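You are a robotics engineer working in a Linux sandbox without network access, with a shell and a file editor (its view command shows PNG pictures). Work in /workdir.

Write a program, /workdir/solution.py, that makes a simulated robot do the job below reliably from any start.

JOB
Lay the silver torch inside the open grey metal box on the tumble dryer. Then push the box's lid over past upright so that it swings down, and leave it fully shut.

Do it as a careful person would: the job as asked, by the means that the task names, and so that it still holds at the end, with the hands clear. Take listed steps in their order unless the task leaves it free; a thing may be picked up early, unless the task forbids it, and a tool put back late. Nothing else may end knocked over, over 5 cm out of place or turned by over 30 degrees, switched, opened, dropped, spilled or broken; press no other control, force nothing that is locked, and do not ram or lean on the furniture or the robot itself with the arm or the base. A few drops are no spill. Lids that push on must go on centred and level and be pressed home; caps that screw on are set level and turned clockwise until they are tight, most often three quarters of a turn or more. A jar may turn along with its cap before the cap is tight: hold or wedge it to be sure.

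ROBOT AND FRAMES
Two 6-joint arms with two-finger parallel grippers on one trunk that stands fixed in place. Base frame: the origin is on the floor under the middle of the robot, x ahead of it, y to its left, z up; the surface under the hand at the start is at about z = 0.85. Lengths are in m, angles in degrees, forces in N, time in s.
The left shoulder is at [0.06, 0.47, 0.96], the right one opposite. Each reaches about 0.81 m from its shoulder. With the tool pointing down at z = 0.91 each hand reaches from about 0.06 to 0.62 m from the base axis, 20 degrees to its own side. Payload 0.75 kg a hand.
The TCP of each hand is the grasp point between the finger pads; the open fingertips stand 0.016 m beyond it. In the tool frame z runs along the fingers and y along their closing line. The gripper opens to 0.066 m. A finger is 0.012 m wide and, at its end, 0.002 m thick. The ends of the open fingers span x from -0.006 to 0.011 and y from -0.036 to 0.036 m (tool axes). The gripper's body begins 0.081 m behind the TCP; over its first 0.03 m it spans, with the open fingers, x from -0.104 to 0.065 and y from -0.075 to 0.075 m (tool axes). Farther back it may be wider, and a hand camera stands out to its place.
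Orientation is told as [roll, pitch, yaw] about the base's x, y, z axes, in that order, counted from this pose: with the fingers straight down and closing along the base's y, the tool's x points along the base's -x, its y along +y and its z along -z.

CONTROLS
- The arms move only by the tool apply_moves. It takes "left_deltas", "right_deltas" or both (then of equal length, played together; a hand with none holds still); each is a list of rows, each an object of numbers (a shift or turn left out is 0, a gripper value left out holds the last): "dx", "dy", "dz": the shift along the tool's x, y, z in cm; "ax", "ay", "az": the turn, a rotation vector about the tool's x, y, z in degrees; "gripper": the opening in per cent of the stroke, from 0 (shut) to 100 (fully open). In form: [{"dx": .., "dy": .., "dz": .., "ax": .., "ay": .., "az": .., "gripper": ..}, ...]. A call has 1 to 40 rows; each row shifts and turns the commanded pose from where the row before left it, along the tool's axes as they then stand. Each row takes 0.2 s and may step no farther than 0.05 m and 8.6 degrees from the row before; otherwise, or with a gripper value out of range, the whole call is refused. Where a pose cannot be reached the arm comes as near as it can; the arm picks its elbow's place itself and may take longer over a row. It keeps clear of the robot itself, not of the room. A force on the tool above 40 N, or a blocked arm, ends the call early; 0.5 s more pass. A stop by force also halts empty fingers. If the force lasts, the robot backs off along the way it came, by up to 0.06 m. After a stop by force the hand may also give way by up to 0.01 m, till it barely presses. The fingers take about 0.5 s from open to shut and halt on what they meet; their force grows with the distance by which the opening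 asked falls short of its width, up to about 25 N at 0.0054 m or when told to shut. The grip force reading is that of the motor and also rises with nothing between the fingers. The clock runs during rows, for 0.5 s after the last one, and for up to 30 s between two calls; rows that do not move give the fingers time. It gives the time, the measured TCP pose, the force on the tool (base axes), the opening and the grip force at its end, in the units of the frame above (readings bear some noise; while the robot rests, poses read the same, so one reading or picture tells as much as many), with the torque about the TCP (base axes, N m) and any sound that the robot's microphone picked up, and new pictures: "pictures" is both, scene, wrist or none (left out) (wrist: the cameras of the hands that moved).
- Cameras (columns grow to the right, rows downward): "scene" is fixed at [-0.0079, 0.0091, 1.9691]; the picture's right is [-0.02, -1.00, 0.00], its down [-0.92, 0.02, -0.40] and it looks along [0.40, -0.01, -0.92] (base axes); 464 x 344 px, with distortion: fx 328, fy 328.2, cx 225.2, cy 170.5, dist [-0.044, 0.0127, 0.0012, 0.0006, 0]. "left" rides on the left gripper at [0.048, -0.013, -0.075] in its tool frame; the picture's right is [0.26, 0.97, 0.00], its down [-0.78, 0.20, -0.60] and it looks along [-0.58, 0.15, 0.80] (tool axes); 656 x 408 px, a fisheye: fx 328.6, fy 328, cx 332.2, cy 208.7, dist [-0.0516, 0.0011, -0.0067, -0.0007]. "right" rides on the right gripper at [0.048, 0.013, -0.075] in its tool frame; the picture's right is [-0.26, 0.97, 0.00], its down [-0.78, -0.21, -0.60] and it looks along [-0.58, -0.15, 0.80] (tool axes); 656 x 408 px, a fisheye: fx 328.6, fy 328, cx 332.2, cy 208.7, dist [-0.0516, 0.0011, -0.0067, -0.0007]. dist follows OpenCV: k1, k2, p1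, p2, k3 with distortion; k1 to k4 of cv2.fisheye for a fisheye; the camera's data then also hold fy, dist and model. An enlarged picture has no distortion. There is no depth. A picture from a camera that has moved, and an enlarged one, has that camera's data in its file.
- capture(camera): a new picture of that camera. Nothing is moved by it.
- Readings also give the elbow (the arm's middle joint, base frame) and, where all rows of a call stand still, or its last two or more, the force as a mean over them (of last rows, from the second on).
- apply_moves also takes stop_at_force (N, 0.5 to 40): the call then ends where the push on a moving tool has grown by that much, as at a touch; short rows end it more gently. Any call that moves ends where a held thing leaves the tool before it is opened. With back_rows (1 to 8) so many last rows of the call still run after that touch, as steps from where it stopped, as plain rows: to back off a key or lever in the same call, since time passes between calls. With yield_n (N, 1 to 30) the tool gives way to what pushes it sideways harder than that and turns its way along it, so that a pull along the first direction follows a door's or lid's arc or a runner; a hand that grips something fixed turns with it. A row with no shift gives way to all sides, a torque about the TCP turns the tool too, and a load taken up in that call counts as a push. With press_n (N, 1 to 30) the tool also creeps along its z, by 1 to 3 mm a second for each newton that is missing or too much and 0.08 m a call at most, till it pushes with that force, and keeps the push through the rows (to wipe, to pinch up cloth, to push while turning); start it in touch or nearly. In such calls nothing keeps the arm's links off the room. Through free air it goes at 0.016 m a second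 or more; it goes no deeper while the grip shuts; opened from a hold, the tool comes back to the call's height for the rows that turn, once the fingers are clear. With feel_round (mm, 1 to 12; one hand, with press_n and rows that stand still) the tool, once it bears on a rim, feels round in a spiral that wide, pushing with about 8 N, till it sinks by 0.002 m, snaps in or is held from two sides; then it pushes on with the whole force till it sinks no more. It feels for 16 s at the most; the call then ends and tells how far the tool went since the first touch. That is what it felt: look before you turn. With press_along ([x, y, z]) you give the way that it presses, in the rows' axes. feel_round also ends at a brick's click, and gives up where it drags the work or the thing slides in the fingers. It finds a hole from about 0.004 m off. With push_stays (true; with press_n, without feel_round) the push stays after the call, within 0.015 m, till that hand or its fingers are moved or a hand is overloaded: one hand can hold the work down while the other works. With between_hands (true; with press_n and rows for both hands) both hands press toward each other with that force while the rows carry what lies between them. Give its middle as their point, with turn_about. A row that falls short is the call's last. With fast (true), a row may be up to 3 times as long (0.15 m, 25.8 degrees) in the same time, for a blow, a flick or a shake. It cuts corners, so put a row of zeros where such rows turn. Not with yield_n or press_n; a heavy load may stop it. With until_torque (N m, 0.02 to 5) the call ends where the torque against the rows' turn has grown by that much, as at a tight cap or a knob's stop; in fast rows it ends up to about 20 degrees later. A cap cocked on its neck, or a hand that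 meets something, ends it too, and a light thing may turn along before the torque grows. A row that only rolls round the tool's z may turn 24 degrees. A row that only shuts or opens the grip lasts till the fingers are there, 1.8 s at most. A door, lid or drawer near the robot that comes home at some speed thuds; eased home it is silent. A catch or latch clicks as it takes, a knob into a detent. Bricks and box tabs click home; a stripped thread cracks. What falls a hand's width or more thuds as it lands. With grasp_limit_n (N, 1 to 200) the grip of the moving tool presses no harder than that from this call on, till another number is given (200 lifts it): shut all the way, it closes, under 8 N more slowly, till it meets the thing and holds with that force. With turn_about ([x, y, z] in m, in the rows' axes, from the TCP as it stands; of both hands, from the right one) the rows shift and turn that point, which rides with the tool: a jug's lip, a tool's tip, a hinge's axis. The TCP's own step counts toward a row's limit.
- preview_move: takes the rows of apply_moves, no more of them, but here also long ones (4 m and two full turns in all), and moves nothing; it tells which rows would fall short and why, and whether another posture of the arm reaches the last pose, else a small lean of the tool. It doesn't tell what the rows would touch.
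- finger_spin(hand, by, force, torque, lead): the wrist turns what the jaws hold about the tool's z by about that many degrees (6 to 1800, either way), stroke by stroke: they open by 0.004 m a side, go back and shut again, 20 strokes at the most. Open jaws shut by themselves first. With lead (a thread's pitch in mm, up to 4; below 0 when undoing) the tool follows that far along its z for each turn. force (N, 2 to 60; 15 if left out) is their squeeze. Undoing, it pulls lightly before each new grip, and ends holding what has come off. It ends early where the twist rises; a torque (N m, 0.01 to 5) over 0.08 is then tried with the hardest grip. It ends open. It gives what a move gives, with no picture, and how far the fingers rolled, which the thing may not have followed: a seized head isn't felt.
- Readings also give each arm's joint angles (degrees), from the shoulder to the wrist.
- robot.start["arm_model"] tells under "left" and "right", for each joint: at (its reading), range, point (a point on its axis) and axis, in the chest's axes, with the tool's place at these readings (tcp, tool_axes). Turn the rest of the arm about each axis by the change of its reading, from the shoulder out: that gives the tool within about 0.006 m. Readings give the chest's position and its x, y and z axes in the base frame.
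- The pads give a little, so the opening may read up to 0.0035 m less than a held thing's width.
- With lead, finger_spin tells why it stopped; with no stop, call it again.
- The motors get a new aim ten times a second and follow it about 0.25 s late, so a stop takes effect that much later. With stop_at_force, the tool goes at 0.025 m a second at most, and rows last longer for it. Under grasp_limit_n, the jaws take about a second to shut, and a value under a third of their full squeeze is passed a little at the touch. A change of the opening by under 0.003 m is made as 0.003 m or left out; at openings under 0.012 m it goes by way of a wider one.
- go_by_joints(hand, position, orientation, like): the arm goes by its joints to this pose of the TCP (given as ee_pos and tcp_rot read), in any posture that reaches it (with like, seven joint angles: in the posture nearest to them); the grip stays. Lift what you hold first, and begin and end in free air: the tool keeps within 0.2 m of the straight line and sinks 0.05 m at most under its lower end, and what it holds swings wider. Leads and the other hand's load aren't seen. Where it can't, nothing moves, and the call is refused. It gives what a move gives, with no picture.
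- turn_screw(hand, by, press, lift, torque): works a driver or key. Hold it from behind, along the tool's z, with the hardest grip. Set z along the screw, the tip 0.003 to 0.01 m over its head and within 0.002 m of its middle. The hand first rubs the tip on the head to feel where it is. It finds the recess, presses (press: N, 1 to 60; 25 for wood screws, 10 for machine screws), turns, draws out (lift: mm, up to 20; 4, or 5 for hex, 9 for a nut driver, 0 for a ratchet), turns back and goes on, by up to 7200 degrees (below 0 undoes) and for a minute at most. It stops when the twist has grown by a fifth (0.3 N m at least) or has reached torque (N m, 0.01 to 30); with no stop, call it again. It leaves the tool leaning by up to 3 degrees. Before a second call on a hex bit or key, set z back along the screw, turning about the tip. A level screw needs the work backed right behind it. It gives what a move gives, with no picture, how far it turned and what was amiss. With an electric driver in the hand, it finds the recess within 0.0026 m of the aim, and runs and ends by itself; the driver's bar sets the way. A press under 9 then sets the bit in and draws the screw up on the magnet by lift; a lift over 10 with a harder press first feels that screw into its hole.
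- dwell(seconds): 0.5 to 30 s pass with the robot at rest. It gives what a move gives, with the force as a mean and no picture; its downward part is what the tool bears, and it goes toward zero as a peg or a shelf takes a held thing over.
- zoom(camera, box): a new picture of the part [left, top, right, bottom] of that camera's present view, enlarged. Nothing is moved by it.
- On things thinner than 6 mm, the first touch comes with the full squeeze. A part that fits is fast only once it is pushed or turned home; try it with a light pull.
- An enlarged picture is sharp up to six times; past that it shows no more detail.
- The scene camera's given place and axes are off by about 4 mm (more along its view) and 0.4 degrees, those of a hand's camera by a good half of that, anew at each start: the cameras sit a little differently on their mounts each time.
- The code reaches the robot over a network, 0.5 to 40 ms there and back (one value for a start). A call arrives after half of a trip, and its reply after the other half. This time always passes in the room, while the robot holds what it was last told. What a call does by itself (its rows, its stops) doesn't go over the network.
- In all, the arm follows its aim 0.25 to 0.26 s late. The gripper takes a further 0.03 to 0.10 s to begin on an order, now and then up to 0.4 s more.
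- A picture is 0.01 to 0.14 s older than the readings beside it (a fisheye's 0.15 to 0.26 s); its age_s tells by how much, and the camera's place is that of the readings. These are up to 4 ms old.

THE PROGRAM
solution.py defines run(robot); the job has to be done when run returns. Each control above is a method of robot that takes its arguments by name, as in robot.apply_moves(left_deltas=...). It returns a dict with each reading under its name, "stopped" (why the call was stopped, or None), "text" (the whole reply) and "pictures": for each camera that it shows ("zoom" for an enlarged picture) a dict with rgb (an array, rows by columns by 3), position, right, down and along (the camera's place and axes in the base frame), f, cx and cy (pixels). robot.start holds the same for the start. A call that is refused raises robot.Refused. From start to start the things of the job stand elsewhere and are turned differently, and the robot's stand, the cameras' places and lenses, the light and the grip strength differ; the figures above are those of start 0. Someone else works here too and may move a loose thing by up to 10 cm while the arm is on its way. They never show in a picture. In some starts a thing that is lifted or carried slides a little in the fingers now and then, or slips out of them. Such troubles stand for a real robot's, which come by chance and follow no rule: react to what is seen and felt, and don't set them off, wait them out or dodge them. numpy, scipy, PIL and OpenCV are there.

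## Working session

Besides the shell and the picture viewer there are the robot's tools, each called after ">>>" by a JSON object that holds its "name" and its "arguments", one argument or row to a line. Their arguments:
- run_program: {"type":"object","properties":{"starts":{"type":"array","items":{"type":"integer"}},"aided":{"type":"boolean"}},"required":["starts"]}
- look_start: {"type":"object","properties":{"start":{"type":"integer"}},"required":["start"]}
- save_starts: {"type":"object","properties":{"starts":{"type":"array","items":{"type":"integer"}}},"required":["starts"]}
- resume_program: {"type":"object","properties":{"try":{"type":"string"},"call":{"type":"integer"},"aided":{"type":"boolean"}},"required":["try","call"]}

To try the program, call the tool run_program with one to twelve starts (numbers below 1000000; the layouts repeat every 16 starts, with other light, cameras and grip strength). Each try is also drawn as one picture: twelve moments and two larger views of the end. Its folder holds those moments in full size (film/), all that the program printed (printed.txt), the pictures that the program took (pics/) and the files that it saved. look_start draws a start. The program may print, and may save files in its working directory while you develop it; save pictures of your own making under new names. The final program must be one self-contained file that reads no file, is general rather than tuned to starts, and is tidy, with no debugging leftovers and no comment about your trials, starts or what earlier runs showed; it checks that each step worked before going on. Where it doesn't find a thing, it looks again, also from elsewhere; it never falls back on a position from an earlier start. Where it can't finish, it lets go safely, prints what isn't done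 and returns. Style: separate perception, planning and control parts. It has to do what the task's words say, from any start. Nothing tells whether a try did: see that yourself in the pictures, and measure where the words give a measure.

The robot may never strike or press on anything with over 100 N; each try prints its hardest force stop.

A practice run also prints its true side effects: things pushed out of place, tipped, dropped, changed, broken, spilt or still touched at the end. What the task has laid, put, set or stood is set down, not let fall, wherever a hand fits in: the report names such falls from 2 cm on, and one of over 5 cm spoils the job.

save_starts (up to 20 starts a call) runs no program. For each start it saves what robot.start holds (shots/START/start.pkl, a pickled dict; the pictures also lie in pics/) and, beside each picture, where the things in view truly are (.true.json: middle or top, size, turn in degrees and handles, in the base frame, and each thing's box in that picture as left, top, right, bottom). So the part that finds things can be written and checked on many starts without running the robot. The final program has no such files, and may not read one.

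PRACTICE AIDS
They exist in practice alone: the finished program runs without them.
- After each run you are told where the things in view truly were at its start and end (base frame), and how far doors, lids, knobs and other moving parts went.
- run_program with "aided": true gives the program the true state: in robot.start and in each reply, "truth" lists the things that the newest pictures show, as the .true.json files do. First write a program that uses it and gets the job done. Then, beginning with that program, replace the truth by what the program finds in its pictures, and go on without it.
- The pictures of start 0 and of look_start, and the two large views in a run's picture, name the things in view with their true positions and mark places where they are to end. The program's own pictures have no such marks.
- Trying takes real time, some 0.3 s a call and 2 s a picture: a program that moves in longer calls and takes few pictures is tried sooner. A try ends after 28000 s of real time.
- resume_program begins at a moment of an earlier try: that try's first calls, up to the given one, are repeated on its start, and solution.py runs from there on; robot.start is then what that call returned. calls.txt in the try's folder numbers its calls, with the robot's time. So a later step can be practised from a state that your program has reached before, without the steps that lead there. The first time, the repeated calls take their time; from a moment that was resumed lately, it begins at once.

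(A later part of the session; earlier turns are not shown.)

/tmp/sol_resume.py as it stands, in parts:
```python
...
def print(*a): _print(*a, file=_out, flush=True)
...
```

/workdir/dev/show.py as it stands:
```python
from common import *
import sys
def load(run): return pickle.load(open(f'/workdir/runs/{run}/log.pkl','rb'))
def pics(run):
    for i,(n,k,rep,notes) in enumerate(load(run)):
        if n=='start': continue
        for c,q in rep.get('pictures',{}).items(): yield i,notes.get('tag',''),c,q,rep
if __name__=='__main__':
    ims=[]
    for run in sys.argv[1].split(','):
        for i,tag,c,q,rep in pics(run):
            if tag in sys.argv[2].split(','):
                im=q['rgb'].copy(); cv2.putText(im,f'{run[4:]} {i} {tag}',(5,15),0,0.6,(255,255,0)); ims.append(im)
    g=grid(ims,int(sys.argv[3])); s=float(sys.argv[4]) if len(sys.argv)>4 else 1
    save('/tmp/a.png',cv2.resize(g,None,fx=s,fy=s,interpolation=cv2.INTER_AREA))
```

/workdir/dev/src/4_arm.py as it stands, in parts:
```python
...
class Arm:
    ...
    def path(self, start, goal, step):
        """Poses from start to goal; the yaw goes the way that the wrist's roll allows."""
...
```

```bash
cd /workdir; cat dev/src/3_planning.py dev/src/4_arm.py; ls runs; cat dev/brief.sh
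```

```text
# ======================================================================================
# Planning: where the hands go
# ======================================================================================

SHOULDER = {"left": np.array([0.06, 0.47, 0.96]), "right": np.array([0.06, -0.47, 0.96])}
UPPER_ARM, FOREARM, HAND_LENGTH = 0.306, 0.300, 0.200
REACH = 0.585           # shoulder to wrist, with the elbow still a little bent
WRIST_BEND = (22.0, 120.0)
WRIST_ROLL = 150.0
AMPLE = 0.025           # clearance beyond this earns nothing
GRIP_RISE = 0.005       # the TCP's height over the torch's axis
GRIP_LIMITS = ((-0.035, -25, -20), (0.0, 48, 20))
FINGER_GAP = (0.018, 0.029)     # least and most from the torch's axis to an open finger
RELEASE_WIDTH = 0.046


@dataclass(frozen=True)
class Scene:
    box: Frame
    torch: Frame
    clutter: list

    @property
    def torch_inside(self):
        return room_in_box(self.torch, self.box) > -0.006


def hand_outline(width):
    """Points on the hand's outside in the tool frame: (fingers, body, hand camera)."""
    fingers = [(x, side * (width / 2 + 0.002 + 0.028 * f), 0.016 - 0.071 * f)
               for side in (-1, 1) for f in np.linspace(0, 1, 6)
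               for x in (-0.006 - 0.021 * f, 0.011 + 0.019 * f)]
    rail = [(x, y, -0.076) for x in (-0.022, 0.022) for y in np.linspace(-0.075, 0.075, 9)]
    housing = [(x, y, z) for x, z in ((-0.1, -0.097), (-0.112, -0.12), (-0.065, -0.11))
               for y in (-0.022, 0.022)]
    wrist = [(x, y, z) for x in (-0.035, 0.035) for y in (-0.035, 0.035) for z in (-0.14, -0.2)]
    camera = [(x, y, z) for x, z in ((0.052, -0.074), (0.066, -0.085), (0.042, -0.08))
              for y in (-0.023, 0.0, 0.023)]
    return np.array(fingers), np.array(rail + housing + wrist), np.array(camera)


def wrist_offset(side, tool):
    return tool.origin - HAND_LENGTH * tool.axes[..., 2] - SHOULDER[side]


def strain(side, tool):
    """0 for a pose that the arm takes with ease, else how far it is off, roughly in metres."""
    wrist = wrist_offset(side, tool)
    span = norm(wrist)
    out, elbow_axis = unit(wrist), unit(np.cross(UP, wrist))
    cosine = (span ** 2 + FOREARM ** 2 - UPPER_ARM ** 2) / (2 * span * FOREARM)
    droop = np.arccos(np.clip(cosine, -1, 1))[..., None]
    forearm = out * np.cos(droop) + np.cross(elbow_axis, out) * np.sin(droop)
    pointing = tool.axes[..., 2]
    bend_axis = unit(np.cross(forearm, pointing))
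    bend = np.degrees(np.arccos(np.clip((forearm * pointing).sum(-1), -1, 1)))
    roll = np.degrees(np.arccos(np.clip((bend_axis * tool.axes[..., 1]).sum(-1), -1, 1)))
    twist = np.degrees(np.arccos(np.clip((bend_axis * elbow_axis).sum(-1), -1, 1)))
    excess = (np.maximum(WRIST_BEND[0] - bend, 0) + np.maximum(bend - WRIST_BEND[1], 0)
              + np.maximum(roll - WRIST_ROLL, 0) + np.maximum(twist - 90, 0))
    return np.maximum(span - REACH, 0) + 0.001 * excess


def leaned_into_reach(side, tool):
    """The same TCP, with the wrist leaned towards the shoulder as far as reach demands."""
    for _ in range(60):
        wrist = wrist_offset(side, tool)
        if norm(wrist) <= REACH:
            break
        lean = unit(np.cross(tool.axes[:, 2], wrist)) * np.radians(0.5)
        tool = Frame(tool.origin, cv2.Rodrigues(lean)[0] @ tool.axes)
    return tool


def clearance(points, scene):
    """The least distance from the points to the box and the clutter."""
    least = box_distance(points, scene.box)
    for x, y, radius, height in scene.clutter:
        beyond = vec(norm(points[..., :2] - (x, y)) - radius, points[..., 2] - TOP_Z - height)
        least = np.minimum(least, block_distance(beyond))
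    return least.min(-1)


def torch_clearance(points, torch):
    local = torch.inverse()(points)
    radial = norm(local[..., 1:]) - torch_radius(local[..., 0])
    axial = np.maximum(np.abs(local[..., 0]) - TORCH_STATIONS[-1], 0)
    return np.where(axial > 0, np.hypot(np.maximum(radial, 0), axial), radial).min(-1)


def room_in_box(torch, box):
    """How far the torch's sides are inside the box's walls; below 0 where they are not."""
    ends = (box.inverse() @ torch)(vec(TORCH_STATIONS[[0, -1]], 0, 0))
    along = unit(ends[..., 1, :2] - ends[..., 0, :2])[..., None, ::-1]
    extent = np.abs(ends[..., :2]) + np.abs(along) * TORCH_RADII[[0, -1], None]
    return (BOX_HALF - BOX_WALL - extent).min((-1, -2))


def lowest_point(torch):
    centres = torch(vec(TORCH_STATIONS, 0, 0))[..., 2]
    level = norm(torch.axes[..., :2, 0])[..., None]
    return (centres - TORCH_RADII * level).min(-1)


def grip_on(torch, facing, rows):
    """The torch in the tool frame, for fingers that point to the head (facing 0) or to the tail
    (facing 180). Rows: their station, their pitch, and their lean round the torch."""
    station, pitch, lean = np.clip(rows, *GRIP_LIMITS).T
    rise = GRIP_RISE + 0.0003 * np.abs(lean)
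    tool = Frame(vec(station, 0, rise), tool_axes(facing, pitch, 0))
    return tool.inverse().rolled(torch.roll - lean)


def laying_pose(grip, box, x, y, yaw, roll, tip):
    """The tool pose that rests the held torch on the box's floor at x, y of the box frame.
    `tip` is how far the torch then is from its natural slope."""
    axis = TOOL_DOWN @ grip.axes[..., :, 0:1]
    forward = np.sign(axis[..., 0, 0])
    rise = np.degrees(np.arcsin(axis[..., 2, 0])) * forward
    axes = tool_axes(yaw, forward * TORCH_SLOPE - rise + tip, roll)
    torch = Frame(box(vec(x, y, 0)[..., None, :])[..., 0, :], axes @ grip.axes)
    torch = torch.shifted(vec(0, 0, box.origin[2] + BOX_FLOOR - lowest_point(torch)))
    return torch @ grip.inverse()


def rate_laying(side, grip, scene, rows):
    x, y, yaw, roll, tip = rows.T
    tool = laying_pose(grip, scene.box, x, y, yaw, roll, tip)
    outline = tool(np.vstack(hand_outline(RELEASE_WIDTH)))
    hand = clearance(outline, scene)
    room = room_in_box(tool @ grip, scene.box)
    scrape = np.maximum(scene.box.origin[2] + BOX_FLOOR - outline[..., 2].min(-1), 0)
    margin = np.minimum(np.minimum(hand, room), AMPLE) + 0.05 * (hand + room)
    return margin - 5 * strain(side, tool) - 2 * scrape - 2e-5 * roll ** 2 - 4e-4 * tip ** 2


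def rate_grasp(side, grip, scene):
    tool = scene.torch @ grip.inverse()
    fingers, body, camera = (tool(part) for part in hand_outline(2 * FINGER_GAP[0]))
    around = np.minimum(clearance(fingers, scene) - np.ptp(FINGER_GAP),
                        clearance(np.concatenate([body, camera], -2), scene))
    over_torch = torch_clearance(camera, scene.torch) + 0.008
    margin = np.minimum(np.minimum(around, over_torch), AMPLE)
    above = tool.shifted(0.06 * UP - 0.04 * tool.axes[..., 2])
    return margin - 5 * strain(side, tool) - strain(side, above)


def outward_heading(side, point):
    away = point - SHOULDER[side]
    return np.degrees(np.arctan2(away[1], away[0]))


def laying_guess(side, box):
    """Start and spread of the search for x, y, yaw, roll and tip."""
    outward = outward_heading(side, box.origin)
    lengthwise = outward + wrap(2 * (box.heading - outward)) / 2
    return [0, 0, (lengthwise + outward) / 2, 0, 0], [0.015, 0.015, 20, 4, 1]


def plan_grasp(side, scene):
    """The grip that leaves the most room both at the pick and in the box, and its rating."""
    mean, spread = laying_guess(side, scene.box)
    options = []
    for facing in (0, 180):
        def rate(rows):
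            grip = grip_on(scene.torch, facing, rows[:, :3])
            pick, lay = rate_grasp(side, grip, scene), rate_laying(side, grip, scene, rows[:, 3:])
            awkward = (rows[:, :3] - (-0.012, 15, 0)) ** 2 @ (12, 4e-6, 4e-5)
            return np.minimum(pick, lay) + 0.2 * (pick + lay) - awkward

        row, rating = maximise(rate, [-0.012, 20, 0] + mean, [0.008, 15, 6] + spread, 30, 300)
        options.append((rating, grip_on(scene.torch, facing, row[:3])))
    rating, grip = max(options, key=lambda option: option[0])
    return grip, rating


def plan_laying(side, grip, scene):
    """The tool pose that lays the held torch in the box, and its rating."""
    row, rating = maximise(lambda rows: rate_laying(side, grip, scene, rows),
                           *laying_guess(side, scene.box), 30, 300)
    return laying_pose(grip, scene.box, *row), rating


def plan_opening(scene, grasp):
    """The sideways shift and the opening that put each finger in the middle of its room."""
    fingers = grasp(hand_outline(2 * FINGER_GAP[0])[0]).reshape(2, -1, 3)
    gaps = np.clip((TORCH_RADII[0] + FINGER_GAP[0] + clearance(fingers, scene)) / 2, *FINGER_GAP)
    return (gaps[1] - gaps[0]) / 2 * grasp.axes[:, 1], float(gaps.sum())


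def way_out(scene):
    """The level shift that draws the torch from under the rim of something taller."""
    stations = np.linspace(*TORCH_STATIONS[[0, -1]], 12)
    points, shift = scene.torch(vec(stations, 0, 0)), np.zeros(3)
    for x, y, radius, height in scene.clutter:
        away = (points - (x, y, 0)) * (1, 1, 0)
        overlap = radius + torch_radius(stations) + 0.005 - norm(away)
        if height > 2 * TORCH_AXIS_HEIGHT:
            shift += np.clip(overlap.max(), 0, 0.035) * unit(away[overlap.argmax()])
    return shift


def standoff(tool, distance):
    """A pose on the way to `tool`: above it, and back along the fingers."""
    return tool.shifted(distance * (0.6 * UP - 0.45 * tool.axes[:, 2]))


def beside_box(box, place, axes):
    return Frame(box(np.array([place]))[0], axes)


def box_viewpoints(box, laying):
    """Poses, turned as for laying the torch, from which the hand's camera sees into the box."""
    yaw, pitch, _ = tool_angles(laying.axes)
    return [beside_box(box, place, tool_axes(yaw, pitch, 0))
            for place in ((-0.13, 0.06, 0.16), (-0.08, 0.02, 0.11))]


def lid_stroke(box, height):
    """Poses of the right hand: waiting, behind the open lid, and with it well past upright."""
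    axes = tool_axes(box.heading + 65, 45, 0)
    return (beside_box(box, (-0.2, -0.3, 0.25), tool_axes(box.heading + 45, 15, 0)),
            beside_box(box, (-0.06, -0.21, height), axes), beside_box(box, (-0.06, -0.03, height), axes))


def lid_pressing_pose(box):
    """The left hand with its fingertips on the shut lid, near the lock."""
    place = (-0.02, 0.06, HINGE[2] + LID_DEPTH + 0.016)
    return beside_box(box, place, tool_axes(outward_heading("left", box.origin), 15, 0))


# ======================================================================================
# Control: moving the arms and doing the job step by step
# ======================================================================================

ROW_KEYS = ("dx", "dy", "dz", "ax", "ay", "az")
STILL = {"dx": 0.0}
CARRY_HEIGHT = 0.11
OUT_OF_BOX_HEIGHT = 0.15
HELD_WIDTH = (0.022, 0.046)
BARREL_WIDTH = 0.032
HELD_FORCE = 8.0
BORNE_LAG = 0.012       # a hand this far above its aim rests on something
PRESS_FORCE = 26.0
GENTLE_FALL = 0.03
ATTEMPTS = 6
HOPELESS = -0.06        # a plan rated below this is not tried


class Setback(Exception):
    """A step did not work, but may after a fresh look."""


class Failure(Exception):
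    """The job cannot be finished."""


class Arm:
    """Turns poses into rows of apply_moves and keeps track of the arm's aim."""

    def __init__(self, robot, side):
        self.robot, self.side = robot, side
        self.reply = robot.start
        self.aim = self.home = self.pose
        self.holding = False
        self.fall = 0.0     # how far the torch has fallen from this hand since it was last lifted
        self.clicks = 0

    @property
    def pose(self):
        roll, pitch, yaw = self.reply[f"{self.side}_tcp_rot"]
        axes = rot(2, yaw) @ rot(1, pitch) @ rot(0, roll) @ TOOL_DOWN
        return Frame(np.array(self.reply[f"{self.side}_ee_pos"]), axes)

    @property
    def width(self):
        return self.reply[f"{self.side}_grip_width"]

    @property
    def grips_torch(self):
        squeezing = self.reply[f"{self.side}_finger_force"] > HELD_FORCE
        return squeezing and HELD_WIDTH[0] < self.width < HELD_WIDTH[1]

    @property
    def lag(self):
        """How far the hand is above its aim."""
        return self.pose.origin[2] - self.aim.origin[2]

    def path(self, start, goal, step):
        """Poses from start to goal; the yaw goes the way that the wrist's roll allows."""
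        ends = []
        for tool in (start, goal):
            angles, outward = tool_angles(tool.axes), outward_heading(self.side, tool.origin)
            angles[0] = outward + wrap(angles[0] - outward)
            ends.append(angles)
        count = int(np.ceil(max(norm(goal.origin - start.origin) / step,
                                np.abs(ends[1] - ends[0]).sum() / 6, 1)))
        poses = [Frame(start.origin + f * (goal.origin - start.origin),
                       tool_axes(*(ends[0] + f * (ends[1] - ends[0]))))
                 for f in np.arange(1, count + 1) / count]
        return [leaned_into_reach(self.side, pose) for pose in poses]

    def move(self, goal, step):
        """Go to the goal. False if the robot stopped or fell short on the way."""
        rows, poses = [], [self.aim] + self.path(self.aim, goal, step)
        for start, end in zip(poses, poses[1:]):
            rows += rows_between(start, end, elbow_rows(self.side, start, end))
        return self.play(rows + [STILL])

    def travel(self, *goals, step=0.025):
        """Move through free air. The joints' friction can read as a push there: go on slower."""
        for goal in goals:
            if not any(self.move(goal, step / slower) for slower in (1, 2, 3, 4, 4)):
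                raise Setback(f"the {self.side} arm was held up")

    def play(self, rows):
        for first in range(0, len(rows), 40):
            before, batch = self.pose, rows[first:first + 40]
            self.reply = self.robot.apply_moves(**{f"{self.side}_deltas": batch})
            lines = self.reply["text"].splitlines()
            self.clicks += any(line.startswith("heard") and "click" in line for line in lines)
            halted = bool(self.reply["stopped"]) or "out of reach" in self.reply["text"]
            self.aim = self.pose if halted else reduce(after_row, batch, self.aim)
            if self.holding and not self.grips_torch:
                self.holding = False
                height = max(before.origin[2], self.pose.origin[2]) - TOP_Z - TORCH_AXIS_HEIGHT
                self.fall = max(self.fall, height)
                raise Setback("the torch is not between the fingers")
            if halted:
                return False
        return True

    def press_down(self, depth):
        """Go down in small steps until something clicks or pushes back firmly."""
        self.clicks = 0
        for _ in range(round(depth / 0.004)):
            moved = self.move(self.aim.shifted(-0.004 * UP), 0.005)
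            note("press", 1000 * self.lag, np.array(self.reply[f"{self.side}_force"]))
            if not moved or self.clicks or self.reply[f"{self.side}_force"][2] > PRESS_FORCE:
                return

    def set_opening(self, width):
        """A stop halts the fingers, so the order is given again after one."""
        self.holding = False
        for _ in range(3):
            if self.play([{"gripper": 100 * width / STROKE}, STILL, STILL]):
                return
            self.travel(self.aim.shifted(0.002 * UP))

    def grip(self):
        self.set_opening(0)
        self.play([STILL])
        if not self.grips_torch or self.width > BARREL_WIDTH:
            raise Setback("the fingers did not close on the torch alone")
        self.holding = True

    def view(self):
        picture = self.robot.capture(camera=self.side)["pictures"][self.side]
        return HandView(picture, self.pose, self.width, self.side)

    def rise(self, height=CARRY_HEIGHT):
        """Straight up, until the hand and what it holds pass over everything but the lid."""
        gap = TOP_Z + TORCH_AXIS_HEIGHT + height - self.aim.origin[2]
        if gap > 0.005:
            self.travel(self.aim.shifted(gap * UP), step=0.015)

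    def park(self):
        if norm(self.aim.origin - self.home.origin) > 0.01:
            self.rise()
            self.travel(self.home)


def elbow_rows(side, start, goal):
    """Rows needed to turn a nearly straight elbow slowly, as its friction reads as force."""
    spans = np.array([norm(wrist_offset(side, tool)) for tool in (start, goal)])
    bends = 2 * np.degrees(np.arccos(np.minimum(spans / (UPPER_ARM + FOREARM), 1)))
    return abs(bends[1] - bends[0]) / np.interp(bends.min(), (25, 40, 60), (1, 2.5, 10))


def rows_between(start, goal, at_least):
    """Rows of apply_moves, each short enough, that lead from one pose to another."""
    change = start.inverse() @ goal
    turn = rotation_vector(change.axes)
    count = int(np.ceil(max(norm(change.origin) / 0.045, norm(turn) / 8, at_least, 1)))
    back = cv2.Rodrigues(np.radians(-turn / count))[0]
    shift, rows = 100 * change.origin / count, []
    for _ in range(count):
        values = map(float, [*shift, *turn / count])
        rows.append(dict(zip(ROW_KEYS, values)))
        shift = back @ shift
    return rows


def after_row(pose, row):
    values = np.array([row.get(key, 0.0) for key in ROW_KEYS])
    return pose @ Frame(values[:3] / 100, cv2.Rodrigues(np.radians(values[3:]))[0])


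002_start7
003_start0
003_start11
004_start1
004_start11
005_start16
005_start18
005_start20
005_start22
005_start25
005_start29
005_start30
005_start31
008_start200
008_start203
009_start204
009_start205
009_start206
009_start207
009_start208
009_start209
009_start210
009_start211
009_start212
009_start213
009_start214
009_start215
010_start300
010_start301
010_start302
010_start303
010_start304
010_start305
010_start306
010_start307
010_start308
010_start309
010_start310
010_start311
013_start208
013_start301
013_start307
013_start310
014_start208
015_start208
016_start403
016_start406
016_start409
016_start412
016_start413
016_start420
016_start424
016_start427
016_start430
016_start435
017_start401
017_start404
017_start406
017_start408
017_start409
017_start411
017_start413
017_start414
017_start415
017_start427
#!/bin/bash
# brief.sh RUN : the log without routine lines; only the last truth line of each group
cut -c1-${2:-130} /workdir/runs/$1/out.txt | grep -v -E " box 0\.[34]| bias 0\.[34]| torch 0\.[0-5]" | awk '/TRUE.*torch/{if(!n++)print; else last=$0; next} {if(last)print last; last=""; n=0; print}'
```

```bash
cd /workdir; cat dev/t36.py; ls runs/017_start401; cat runs/017_start401/printed.txt | head -20; bash dev/brief.sh 017_start401
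```

```text
from dv import *
import sys
runs={'014_start208':1,'016_start406':1,'016_start412':1,'016_start424':1,'017_start406':1,'010_start303':0,'016_start427':0,'016_start409':0,**{f'017_start{s}':0 for s in (427,409,413,401,404,408,411,414,415)}}
for r,ok in runs.items():
    L=load(r); T=None; ev=[]; held=False; zmax=0
    for i,(n,k,rep,notes) in enumerate(L):
        for x in rep.get('truth',[]):
            if x['name']=='torch': T=x
        if 'left_grip_width' not in rep or T is None: continue
        h=0.022<rep['left_grip_width']<0.04 and rep['left_finger_force']>8
        if h: zmax=max(zmax,T['centre'][2]); zl=T['centre'][2]
        if h and not held: ev.append('grip@%.0f'%rep['time'])
        if held and not h: ev.append('free@%.0f(max %.3f last %.3f -> %.3f %.3f %.3f y%d t%d)'%(rep['time'],zmax,zl,*T['centre'],T['yaw'],T['tilt'])); zmax=0
        held=h
    print('CLEAN' if ok else 'fall ',r[:3],r[-3:],' '.join(ev))
calls.txt
film
film.png
log.pkl
out.txt
pics
printed.txt
solution.py
      TRUE 0 torch [0.383, 0.326, 0.872, -139.0, 0.0]
      TRUE 0 cash box [0.445, -0.009, 0.854, 180.0, 0.0]
  4 torch 1.34 [0.386 0.323 -138.2] -19.4 0.869 at [0.384 0.320 0.869]
  5 plan 0.0357 [-138.2 17.9 -0.0] 1
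      TRUE 14 torch [0.424, 0.361, 0.872, -140.0, 0.0]
      TRUE 15 torch [0.431, 0.368, 0.872, -140.0, 0.0]
 15 by hand 7 0.935 True [2.5 -16.6 3.8 -0.4 -2.2 3.2 -0.6]
      TRUE 16 torch [0.453, 0.387, 0.872, -140.0, 0.0]
 17 by hand 7 0.0739 True [6.3 -22.8 -0.7 0.8 0.2 1.1 -6.9]
Looking again, as the hand's camera does not show the torch where it was.
 24 torch 1.58 [0.456 0.384 -138.8] -18.6 0.869 at [0.364 0.292 0.869]
 25 torch 1.56 [0.457 0.384 -139.2] -18 0.869 at [0.456 0.384 0.869]
 26 plan 0.0357 [-138.8 17.9 0.0] 1
 36 by hand 7 0.873 True [2.8 -14.2 2.6 0.2 -2.4 2.9 -2.0]
 38 by hand 7 0.853 True [1.6 -12.4 -1.4 -2.0 -2.2 2.6 -0.4]
 40 grasp [1.6 -0.1 1.8] 1.84 0.058
 42 gripped [1.6 -0.1 1.4] 0.0292 33
 43 by hand 6 0.874 True [0.2 -1.9 -1.8 0.1 -1.3 1.1]
      TRUE 44 torch [0.447, 0.389, 0.874, -138.0, 2.0]
      TRUE 45 torch [0.448, 0.388, 0.957, -139.0, 3.0]
 45 FORCED DROP at row 23 of 34
      TRUE 46 torch [0.444, 0.027, 0.876, 9.0, 0.0]
Looking again, as the torch is not between the fingers.
 54 torch 1.48 [0.446 0.021 10.2] -15.8 0.873 at [0.500 0.032 0.869]
 55 torch 1.48 [0.446 0.021 10.3] -16.9 0.873 at [0.446 0.021 0.873]
 56 plan 0.0133 [10.6 29.3 5.2] 1
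 66 by hand 7 0.936 True [-0.0 -16.5 6.0 -1.7 2.9 0.4 -0.3]
 68 by hand 7 0.901 True [2.8 -10.3 0.8 -4.9 1.2 0.8 -0.9]
 70 grasp [-2.1 -0.2 0.2] -4.62 0.055
 72 gripped [-1.7 -0.2 -0.4] 0.0283 33
 73 by hand 6 0.706 False [3.1 -1.3 1.8 -1.3 0.1 1.9]
      TRUE 74 torch [0.444, 0.026, 0.88, 11.0, 5.0]
      TRUE 76 torch [0.463, -0.005, 0.962, -5.0, 38.0]
 79 by hand 6 0.367 True [-10.7 2.3 10.9 14.7 -14.6 -0.1]
 79 lay 0.025 [-1.4 27.7 -1.1]
      TRUE 80 torch [0.463, -0.004, 0.96, -5.0, 39.0]
      TRUE 88 torch [0.468, -0.007, 0.877, -2.0, 12.0]
 89 down -18 18.2 0.028
      TRUE 90 torch [0.469, -0.012, 0.876, -2.0, 0.0]
      TRUE 91 cash box [0.444, -0.006, 0.854, -180.0, 0.0]
 98 torch 1.48 [0.471 -0.016 -1.6] -17.5 0.873 at [0.500 -0.016 0.869]
103 open lid 0.398
   ! 108 231.0 None ['heard: click'] ['_dropping_play', 'move', '<genexpr>', 'travel']
113 open lid 0.154
The torch is in the box and the lid is shut.
```

```bash
cd /workdir; for r in 014_start208 016_start412 016_start424 016_start406 017_start406 010_start303 016_start427 016_start409 017_start427 017_start409 017_start413 017_start401 017_start404 017_start408 017_start411 017_start414 017_start415; do echo "== $r"; grep -E "TRUE.*torch|FORCED|Looking again" runs/$r/out.txt | awk '/TRUE/{split($0,a,"["); split(a[2],b,", "); if (b[3]<0.882) print; next} {print}' | cut -c1-100 | tail -7; done
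```

```text
== 014_start208
      TRUE 0 torch [0.41, -0.025, 0.876, 1.0, 0.0]
      TRUE 27 torch [0.41, -0.022, 0.88, 1.0, 1.0]
      TRUE 39 torch [0.454, -0.068, 0.877, -17.0, 7.0]
      TRUE 41 torch [0.456, -0.07, 0.877, -17.0, 7.0]
      TRUE 42 torch [0.455, -0.073, 0.876, -17.0, 0.0]
      TRUE 79 torch [0.456, -0.075, 0.876, -17.0, 0.0]
== 016_start412
Looking again, as the torch is not between the fingers.
      TRUE 53 torch [0.46, 0.021, 0.876, -14.0, 36.0]
      TRUE 54 torch [0.459, 0.018, 0.876, -10.0, 36.0]
      TRUE 57 torch [0.459, 0.022, 0.877, -10.0, 37.0]
      TRUE 68 torch [0.508, -0.003, 0.879, 3.0, 39.0]
      TRUE 69 torch [0.509, -0.004, 0.876, 3.0, 39.0]
      TRUE 70 torch [0.511, -0.005, 0.876, 2.0, 38.0]
== 016_start424
      TRUE 25 torch [0.465, -0.068, 0.876, -30.0, 36.0]
Looking again, as the torch is not between the fingers.
      TRUE 49 torch [0.467, -0.067, 0.876, -30.0, 36.0]
      TRUE 63 torch [0.49, -0.068, 0.88, -25.0, 30.0]
      TRUE 64 torch [0.492, -0.07, 0.878, -26.0, 30.0]
      TRUE 67 torch [0.494, -0.072, 0.878, -26.0, 30.0]
      TRUE 68 torch [0.492, -0.073, 0.876, -26.0, 36.0]
== 016_start406
Looking again, as the torch is not between the fingers.
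      TRUE 95 torch [0.547, 0.022, 0.87, -29.0, 143.0]
      TRUE 126 torch [0.544, 0.017, 0.87, -28.0, 143.0]
      TRUE 129 torch [0.541, 0.019, 0.871, -28.0, 143.0]
      TRUE 141 torch [0.543, -0.021, 0.879, -31.0, 141.0]
      TRUE 142 torch [0.543, -0.022, 0.875, -31.0, 141.0]
      TRUE 143 torch [0.543, -0.022, 0.871, -31.0, 142.0]
== 017_start406
      TRUE 74 torch [0.57, 0.043, 0.871, 0.0, 108.0]
      TRUE 97 torch [0.57, 0.04, 0.871, 1.0, 108.0]
      TRUE 100 torch [0.573, 0.035, 0.872, 2.0, 105.0]
      TRUE 113 torch [0.566, -0.015, 0.878, -25.0, 95.0]
      TRUE 114 torch [0.566, -0.015, 0.873, -26.0, 92.0]
      TRUE 116 torch [0.568, -0.017, 0.873, -26.0, 90.0]
      TRUE 118 torch [0.571, -0.011, 0.871, -23.0, 108.0]
== 010_start303
Looking again, as the torch is not between the fingers.
      TRUE 49 torch [0.533, -0.046, 0.87, 173.0, 143.0]
      TRUE 50 torch [0.534, -0.048, 0.87, 171.0, 145.0]
      TRUE 63 torch [0.547, -0.068, 0.881, 149.0, 153.0]
      TRUE 64 torch [0.546, -0.067, 0.875, 149.0, 153.0]
      TRUE 66 torch [0.547, -0.07, 0.873, 148.0, 154.0]
      TRUE 69 torch [0.552, -0.071, 0.87, 147.0, 143.0]
== 016_start427
      TRUE 80 torch [0.514, -0.027, 0.873, 164.0, 72.0]
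      TRUE 82 torch [0.513, -0.029, 0.873, 161.0, 72.0]
      TRUE 85 torch [0.51, -0.026, 0.874, 161.0, 74.0]
      TRUE 98 torch [0.496, -0.044, 0.877, 130.0, 83.0]
      TRUE 99 torch [0.496, -0.044, 0.874, 130.0, 82.0]
      TRUE 100 torch [0.498, -0.047, 0.874, 130.0, 82.0]
      TRUE 102 torch [0.503, -0.045, 0.873, 130.0, 72.0]
== 016_start409
      TRUE 96 torch [0.416, -0.091, 0.872, -8.0, 108.0]
      TRUE 99 torch [0.415, -0.088, 0.878, -8.0, 109.0]
      TRUE 109 torch [0.435, -0.079, 0.879, -12.0, 111.0]
      TRUE 110 torch [0.435, -0.079, 0.872, -12.0, 112.0]
      TRUE 111 torch [0.436, -0.081, 0.872, -12.0, 111.0]
      TRUE 112 torch [0.437, -0.083, 0.872, -12.0, 111.0]
      TRUE 114 torch [0.438, -0.082, 0.872, -13.0, 108.0]
== 017_start427
      TRUE 52 torch [0.522, -0.071, 0.87, -178.0, 144.0]
      TRUE 55 torch [0.52, -0.069, 0.87, -178.0, 144.0]
      TRUE 65 torch [0.542, -0.062, 0.881, 153.0, 128.0]
      TRUE 66 torch [0.542, -0.062, 0.874, 152.0, 128.0]
      TRUE 68 torch [0.544, -0.064, 0.872, 151.0, 128.0]
      TRUE 70 torch [0.549, -0.06, 0.87, 148.0, 143.0]
      TRUE 88 torch [0.549, -0.063, 0.87, 148.0, 143.0]
== 017_start409
 26 FORCED DROP at row 16 of 24
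      TRUE 27 torch [0.407, -0.075, 0.87, -25.0, 143.0]
Looking again, as the torch is not between the fingers.
      TRUE 55 torch [0.406, -0.075, 0.879, -24.0, 144.0]
      TRUE 66 torch [0.425, -0.068, 0.878, -8.0, 141.0]
      TRUE 67 torch [0.425, -0.069, 0.874, -8.0, 142.0]
      TRUE 68 torch [0.426, -0.07, 0.871, -8.0, 142.0]
== 017_start413
      TRUE 53 torch [0.46, 0.028, 0.871, -20.0, 142.0]
      TRUE 63 torch [0.499, 0.05, 0.881, -2.0, 136.0]
      TRUE 64 torch [0.499, 0.05, 0.874, -2.0, 136.0]
      TRUE 65 torch [0.5, 0.05, 0.871, -2.0, 136.0]
      TRUE 67 torch [0.502, 0.048, 0.871, -2.0, 136.0]
      TRUE 68 torch [0.502, 0.052, 0.87, -1.0, 143.0]
      TRUE 86 torch [0.5, 0.051, 0.87, -2.0, 143.0]
== 017_start401
 45 FORCED DROP at row 23 of 34
      TRUE 46 torch [0.444, 0.027, 0.876, 9.0, 0.0]
Looking again, as the torch is not between the fingers.
      TRUE 74 torch [0.444, 0.026, 0.88, 11.0, 5.0]
      TRUE 86 torch [0.466, -0.004, 0.878, -1.0, 11.0]
      TRUE 88 torch [0.468, -0.007, 0.877, -2.0, 12.0]
      TRUE 90 torch [0.469, -0.012, 0.876, -2.0, 0.0]
== 017_start404
 25 FORCED DROP at row 17 of 23
      TRUE 26 torch [0.468, -0.062, 0.875, 135.0, 36.0]
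Looking again, as the torch is not between the fingers.
      TRUE 50 torch [0.472, -0.06, 0.875, 137.0, 34.0]
      TRUE 66 torch [0.467, -0.044, 0.879, 152.0, 14.0]
      TRUE 68 torch [0.47, -0.046, 0.877, 151.0, 14.0]
      TRUE 70 torch [0.474, -0.041, 0.876, 151.0, 0.0]
== 017_start408
      TRUE 25 torch [0.485, -0.039, 0.876, -34.0, 0.0]
Looking again, as the torch is not between the fingers.
      TRUE 37 torch [0.53, -0.045, 0.876, -33.0, 0.0]
      TRUE 49 torch [0.528, -0.049, 0.876, -32.0, 0.0]
      TRUE 67 torch [0.521, -0.072, 0.878, -21.0, 14.0]
      TRUE 68 torch [0.522, -0.074, 0.877, -21.0, 14.0]
      TRUE 70 torch [0.52, -0.082, 0.876, -22.0, 0.0]
== 017_start411
      TRUE 25 torch [0.522, -0.047, 0.876, 170.0, 0.0]
Looking again, as the torch is not between the fingers.
      TRUE 48 torch [0.524, -0.05, 0.876, 168.0, 0.0]
      TRUE 62 torch [0.538, -0.069, 0.879, 143.0, 6.0]
      TRUE 64 torch [0.539, -0.07, 0.877, 143.0, 5.0]
      TRUE 66 torch [0.541, -0.072, 0.877, 143.0, 5.0]
      TRUE 67 torch [0.543, -0.07, 0.876, 143.0, 0.0]
== 017_start414
      TRUE 27 torch [0.509, -0.028, 0.873, 137.0, 72.0]
Looking again, as the torch is not between the fingers.
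      TRUE 50 torch [0.511, -0.025, 0.873, 139.0, 72.0]
      TRUE 64 torch [0.53, -0.019, 0.877, 143.0, 73.0]
      TRUE 66 torch [0.532, -0.02, 0.873, 143.0, 73.0]
      TRUE 68 torch [0.534, -0.022, 0.873, 143.0, 73.0]
      TRUE 86 torch [0.536, -0.022, 0.873, 144.0, 72.0]
== 017_start415
Looking again, as the torch is not between the fingers.
      TRUE 50 torch [0.521, -0.059, 0.875, 148.0, 36.0]
      TRUE 51 torch [0.518, -0.063, 0.875, 143.0, 36.0]
      TRUE 64 torch [0.524, -0.063, 0.878, 136.0, 38.0]
      TRUE 65 torch [0.525, -0.064, 0.876, 136.0, 38.0]
      TRUE 67 torch [0.527, -0.067, 0.877, 136.0, 38.0]
      TRUE 69 torch [0.529, -0.068, 0.875, 135.0, 36.0]
```

```bash
cd /workdir; bash dev/brief.sh 010_start303; sed -n 20,40p runs/010_start303/calls.txt | cut -c1-150; python - <<'E'
import sys; sys.path.insert(0,'dev')
import os; os.chdir('dev')
from dv import *
L=load('010_start303')
for i,(n,k,rep,notes) in enumerate(L[:45]):
    print(i,n,rep.get('time'),rep.get('left_ee_pos'),rep.get('left_grip_width'),notes.get('tag'))
E
```

```text
      TRUE 0 torch [0.48, 0.125, 0.872, 176.0, 0.0]
      TRUE 0 cash box [0.545, -0.059, 0.854, 180.0, 0.0]
  4 torch 1.24 [0.474 0.133 177.0] -20.2 0.869 at [0.473 0.133 0.869]
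  5 plan 0.0154 [-3.0 44.9 0.1] 1
 15 by hand 7 0.749 True [-16.1 8.4 0.4 -0.7 -0.2 0.4 2.1]
 17 by hand 7 0.736 True [-15.4 9.8 0.3 -1.7 0.1 0.6 2.8]
 19 grasp [-0.342 0.664 0.237] 0.237 0.058
 21 gripped [0.058 0.664 -0.063] 0.0289 33
      TRUE 23 torch [0.479, 0.127, 0.872, 176.0, 1.0]
      TRUE 24 torch [0.48, 0.125, 0.95, 176.0, 2.0]
 24 FORCED DROP at row 14 of 19
      TRUE 25 torch [0.528, -0.046, 0.87, 172.0, 143.0]
Looking again, as the torch is not between the fingers.
 33 torch 0.889 [0.523 -0.036 175.2] 177 0.873 at [0.476 -0.032 0.869]
 34 torch 0.947 [0.522 -0.036 175.1] 180 0.873 at [0.552 0.128 0.869]
 35 plan 0.000857 [-4.5 44.9 -6.0] 1
 43 box 0.241 [0.539 -0.051 -0.299]
 45 by hand 7 0.416 False [-13.1 8.4 -1.8 0.2 -2.3 -0.1 9.2]
 47 by hand 7 0.409 False [-13.1 10.7 3.6 -2.4 0.6 1.7 5.8]
      TRUE 49 torch [0.533, -0.046, 0.87, 173.0, 143.0]
 49 grasp [-0.645 0.142 0.706] -5.96 0.0478
      TRUE 50 torch [0.534, -0.048, 0.87, 171.0, 145.0]
 51 gripped [1.1 -0.9 1.9] 0.0286 32.5
      TRUE 54 torch [0.532, -0.047, 0.932, 169.0, 144.0]
      TRUE 55 torch [0.546, -0.069, 0.947, 147.0, 152.0]
 57 box 0.246 [0.539 -0.051 -0.230]
 58 lay 0.0197 [-31.7 45.5 2.2]
      TRUE 59 torch [0.546, -0.069, 0.949, 147.0, 152.0]
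      TRUE 66 torch [0.547, -0.07, 0.873, 148.0, 154.0]
 68 down -18 19 0.0283
   ! 69 156.4 None ['left hand out of reach, approached as far as the arm can: row 1 (row 1: the arm is stretched; short by 0.0 m 
      TRUE 69 torch [0.552, -0.071, 0.87, 147.0, 143.0]
      TRUE 75 cash box [0.545, -0.057, 0.854, -180.0, 0.0]
 79 torch 0.906 [0.548 -0.060 148.8] 159 0.873 at [0.544 -0.060 0.869]
 84 open lid 0.352
   ! 89 207.2 None ['heard: click'] ['_dropping_play', 'move', '<genexpr>', 'travel']
 94 open lid 0.145
The torch is in the box and the lid is shut.
20 53.0 s apply_moves
21 53.7 s apply_moves
22 53.8 s capture
23 54.9 s apply_moves
24 57.1 s apply_moves
25 62.0 s apply_moves
26 63.9 s apply_moves
27 71.2 s apply_moves
28 73.3 s apply_moves
29 73.4 s capture
30 76.6 s zoom
31 77.3 s capture
32 77.4 s zoom
33 84.8 s zoom
34 90.8 s zoom
35 96.5 s capture
36 103.5 s apply_moves
37 103.5 s capture
38 105.0 s apply_moves
39 105.1 s capture
40 106.4 s apply_moves
0 start 0.0 [0.3005, 0.4704, 1.1578] 0.066 None
1 capture None None None scene<outlooks<search<find_box<survey
2 zoom None None None close_up<find_box<search<find_box<survey
3 capture None None None scene<outlooks<search<survey<put_torch_in_box
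4 zoom None None None close_up<torch_near<find_torch<search<survey
5 capture None None None scene<survey<put_torch_in_box<do<run
6 apply_moves 24.9 [0.4101, 0.014, 1.0065] 0.066 play<_dropping_play<move<<genexpr><travel
7 capture None None None view<measure_bias<move_torch<put_torch_in_box<do
8 apply_moves 26.5 [0.4578, -0.0287, 0.9538] 0.066 play<_dropping_play<move<<genexpr><travel
9 capture None None None view<measure_bias<move_torch<put_torch_in_box<do
10 apply_moves 27.9 [0.4603, -0.0311, 0.9915] 0.066 play<_dropping_play<move<<genexpr><travel
11 apply_moves 34.1 [0.4356, 0.1211, 1.0118] 0.066 play<_dropping_play<move<<genexpr><travel
12 capture None None None scene<outlooks<search<find_box<approach
13 zoom None None None close_up<find_box<search<find_box<approach
14 apply_moves 38.7 [0.459, 0.1229, 0.9592] 0.066 play<_dropping_play<move<<genexpr><travel
15 capture None None None view<approach<pick<move_torch<put_torch_in_box
16 apply_moves 42.9 [0.4752, 0.1236, 0.9196] 0.066 play<_dropping_play<move<<genexpr><travel
17 capture None None None view<approach<pick<move_torch<put_torch_in_box
18 apply_moves 50.1 [0.4752, 0.1243, 0.9175] 0.058 play<_dropping_play<set_opening<pick<move_torch
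19 apply_moves 51.7 [0.4894, 0.124, 0.8741] 0.058 play<_dropping_play<move<<genexpr><travel
20 apply_moves 53.0 [0.4897, 0.124, 0.8738] 0.0289 play<_dropping_play<set_opening<grip<pick
21 apply_moves 53.7 [0.4898, 0.124, 0.8738] 0.0289 play<_dropping_play<grip<pick<move_torch
22 capture None None None view<move_torch<put_torch_in_box<do<run
23 apply_moves 54.9 [0.4885, 0.1252, 0.8739] 0.0286 play<_dropping_play<move<<genexpr><travel
24 apply_moves 57.1 [0.4891, 0.1244, 0.9515] 0.0286 play<_dropping_play<move<<genexpr><travel
25 apply_moves 62.0 [0.551, -0.0708, 0.9793] 0.0 play<_dropping_play<move<<genexpr><travel
26 apply_moves 63.9 [0.5515, -0.071, 0.9804] 0.046 play<_dropping_play<set_opening<free_left_hand<put_torch_in_box
27 apply_moves 71.2 [0.302, 0.472, 1.1545] 0.046 play<_dropping_play<move<<genexpr><travel
28 apply_moves 73.3 [0.3019, 0.472, 1.1547] 0.0658 play<_dropping_play<set_opening<free_left_hand<put_torch_in_box
29 capture None None None scene<outlooks<search<find_box<survey
30 zoom None None None close_up<find_box<search<find_box<survey
31 capture None None None scene<outlooks<search<survey<put_torch_in_box
32 zoom None None None close_up<torch_near<find_torch<search<survey
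33 zoom None None None close_up<torch_near<find_torch<search<survey
34 zoom None None None close_up<torch_near<find_torch<search<survey
35 capture None None None scene<survey<put_torch_in_box<do<run
36 apply_moves 103.5 [0.4085, 0.0148, 1.0055] 0.0658 play<_dropping_play<move<<genexpr><travel
37 capture None None None view<measure_bias<move_torch<put_torch_in_box<do
38 apply_moves 105.0 [0.4567, -0.0274, 0.9547] 0.0658 play<_dropping_play<move<<genexpr><travel
39 capture None None None view<measure_bias<move_torch<put_torch_in_box<do
40 apply_moves 106.4 [0.458, -0.0292, 0.9867] 0.0658 play<_dropping_play<move<<genexpr><travel
41 apply_moves 112.6 [0.4885, -0.0357, 1.0278] 0.0658 play<_dropping_play<move<<genexpr><travel
42 capture None None None scene<outlooks<search<find_box<approach
43 zoom None None None close_up<find_box<search<find_box<approach
44 apply_moves 117.4 [0.5132, -0.0413, 0.9546] 0.0658 play<_dropping_play<move<<genexpr><travel
```

```bash
cd /workdir/dev; cp -r src src_v2; awk 'length>100{print FILENAME":"FNR": "length}' src/*.py; grep -n "note(\|FORCE_PRESS" src/*.py | cut -c1-110; python -m pyflakes --version; python -m pycodestyle --version; python -m black --version
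```

```text
src/1_geometry.py:134: 107
src/2a_core.py:13: 103
src/2a_core.py:32: 103
src/2a_core.py:56: 101
src/2a_core.py:156: 101
src/2a_core.py:205: 101
src/2a_core.py:283: 104
src/2b_find.py:33: 121
src/2b_find.py:108: 106
src/2b_find.py:119: 109
src/2b_find.py:166: 108
src/2b_find.py:187: 102
src/2c_cameras.py:24: 103
src/2c_cameras.py:86: 104
src/2c_cameras.py:99: 110
src/2c_cameras.py:109: 104
src/3_planning.py:223: 105
src/5_job.py:22: 103
src/5_job.py:53: 105
src/5_job.py:65: 102
src/5_job.py:130: 106
src/5_job.py:228: 113
src/2c_cameras.py:26:    note("bias", match, row * (1000, 1000, 1000, 1, 1, 1))
src/2c_cameras.py:37:    note("by hand", len(row), match, switch_in_sight, row * ([1000] * 3 + [1] * (len(row)
src/2c_cameras.py:92:        note("box", match, row)
src/2c_cameras.py:115:        note("torch", match, placing(torch), torch.roll, torch.origin[2], 'at', place)
src/2c_cameras.py:135:        note("open lid", match)
src/4_arm.py:107:            note("press", 1000 * self.lag, np.array(self.reply[f"{self.side}_force"]))
src/5_job.py:65:            note("plan", rating, tool_angles((scene.torch @ grip.inverse()).axes), len(scene.c
src/5_job.py:124:        note("grasp", 1000 * (arm.pose.origin - goal.origin), 1000 * arm.lag, arm.width)
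src/5_job.py:130:        note("gripped", 1000 * (arm.pose.origin - goal.origin), arm.width, arm.reply["left_fi
src/5_job.py:145:            note("lay", rating, tool_angles(laying.axes))
src/5_job.py:159:        note("down", 1000 * height, 1000 * arm.lag, arm.width)
src/5_job.py:185:            if self.right.clicks and not FORCE_PRESS:
src/5_job.py:229:FORCE_PRESS = False
python3.13: No module named pyflakes
python3.13: No module named pycodestyle
python3.13: No module named black
```

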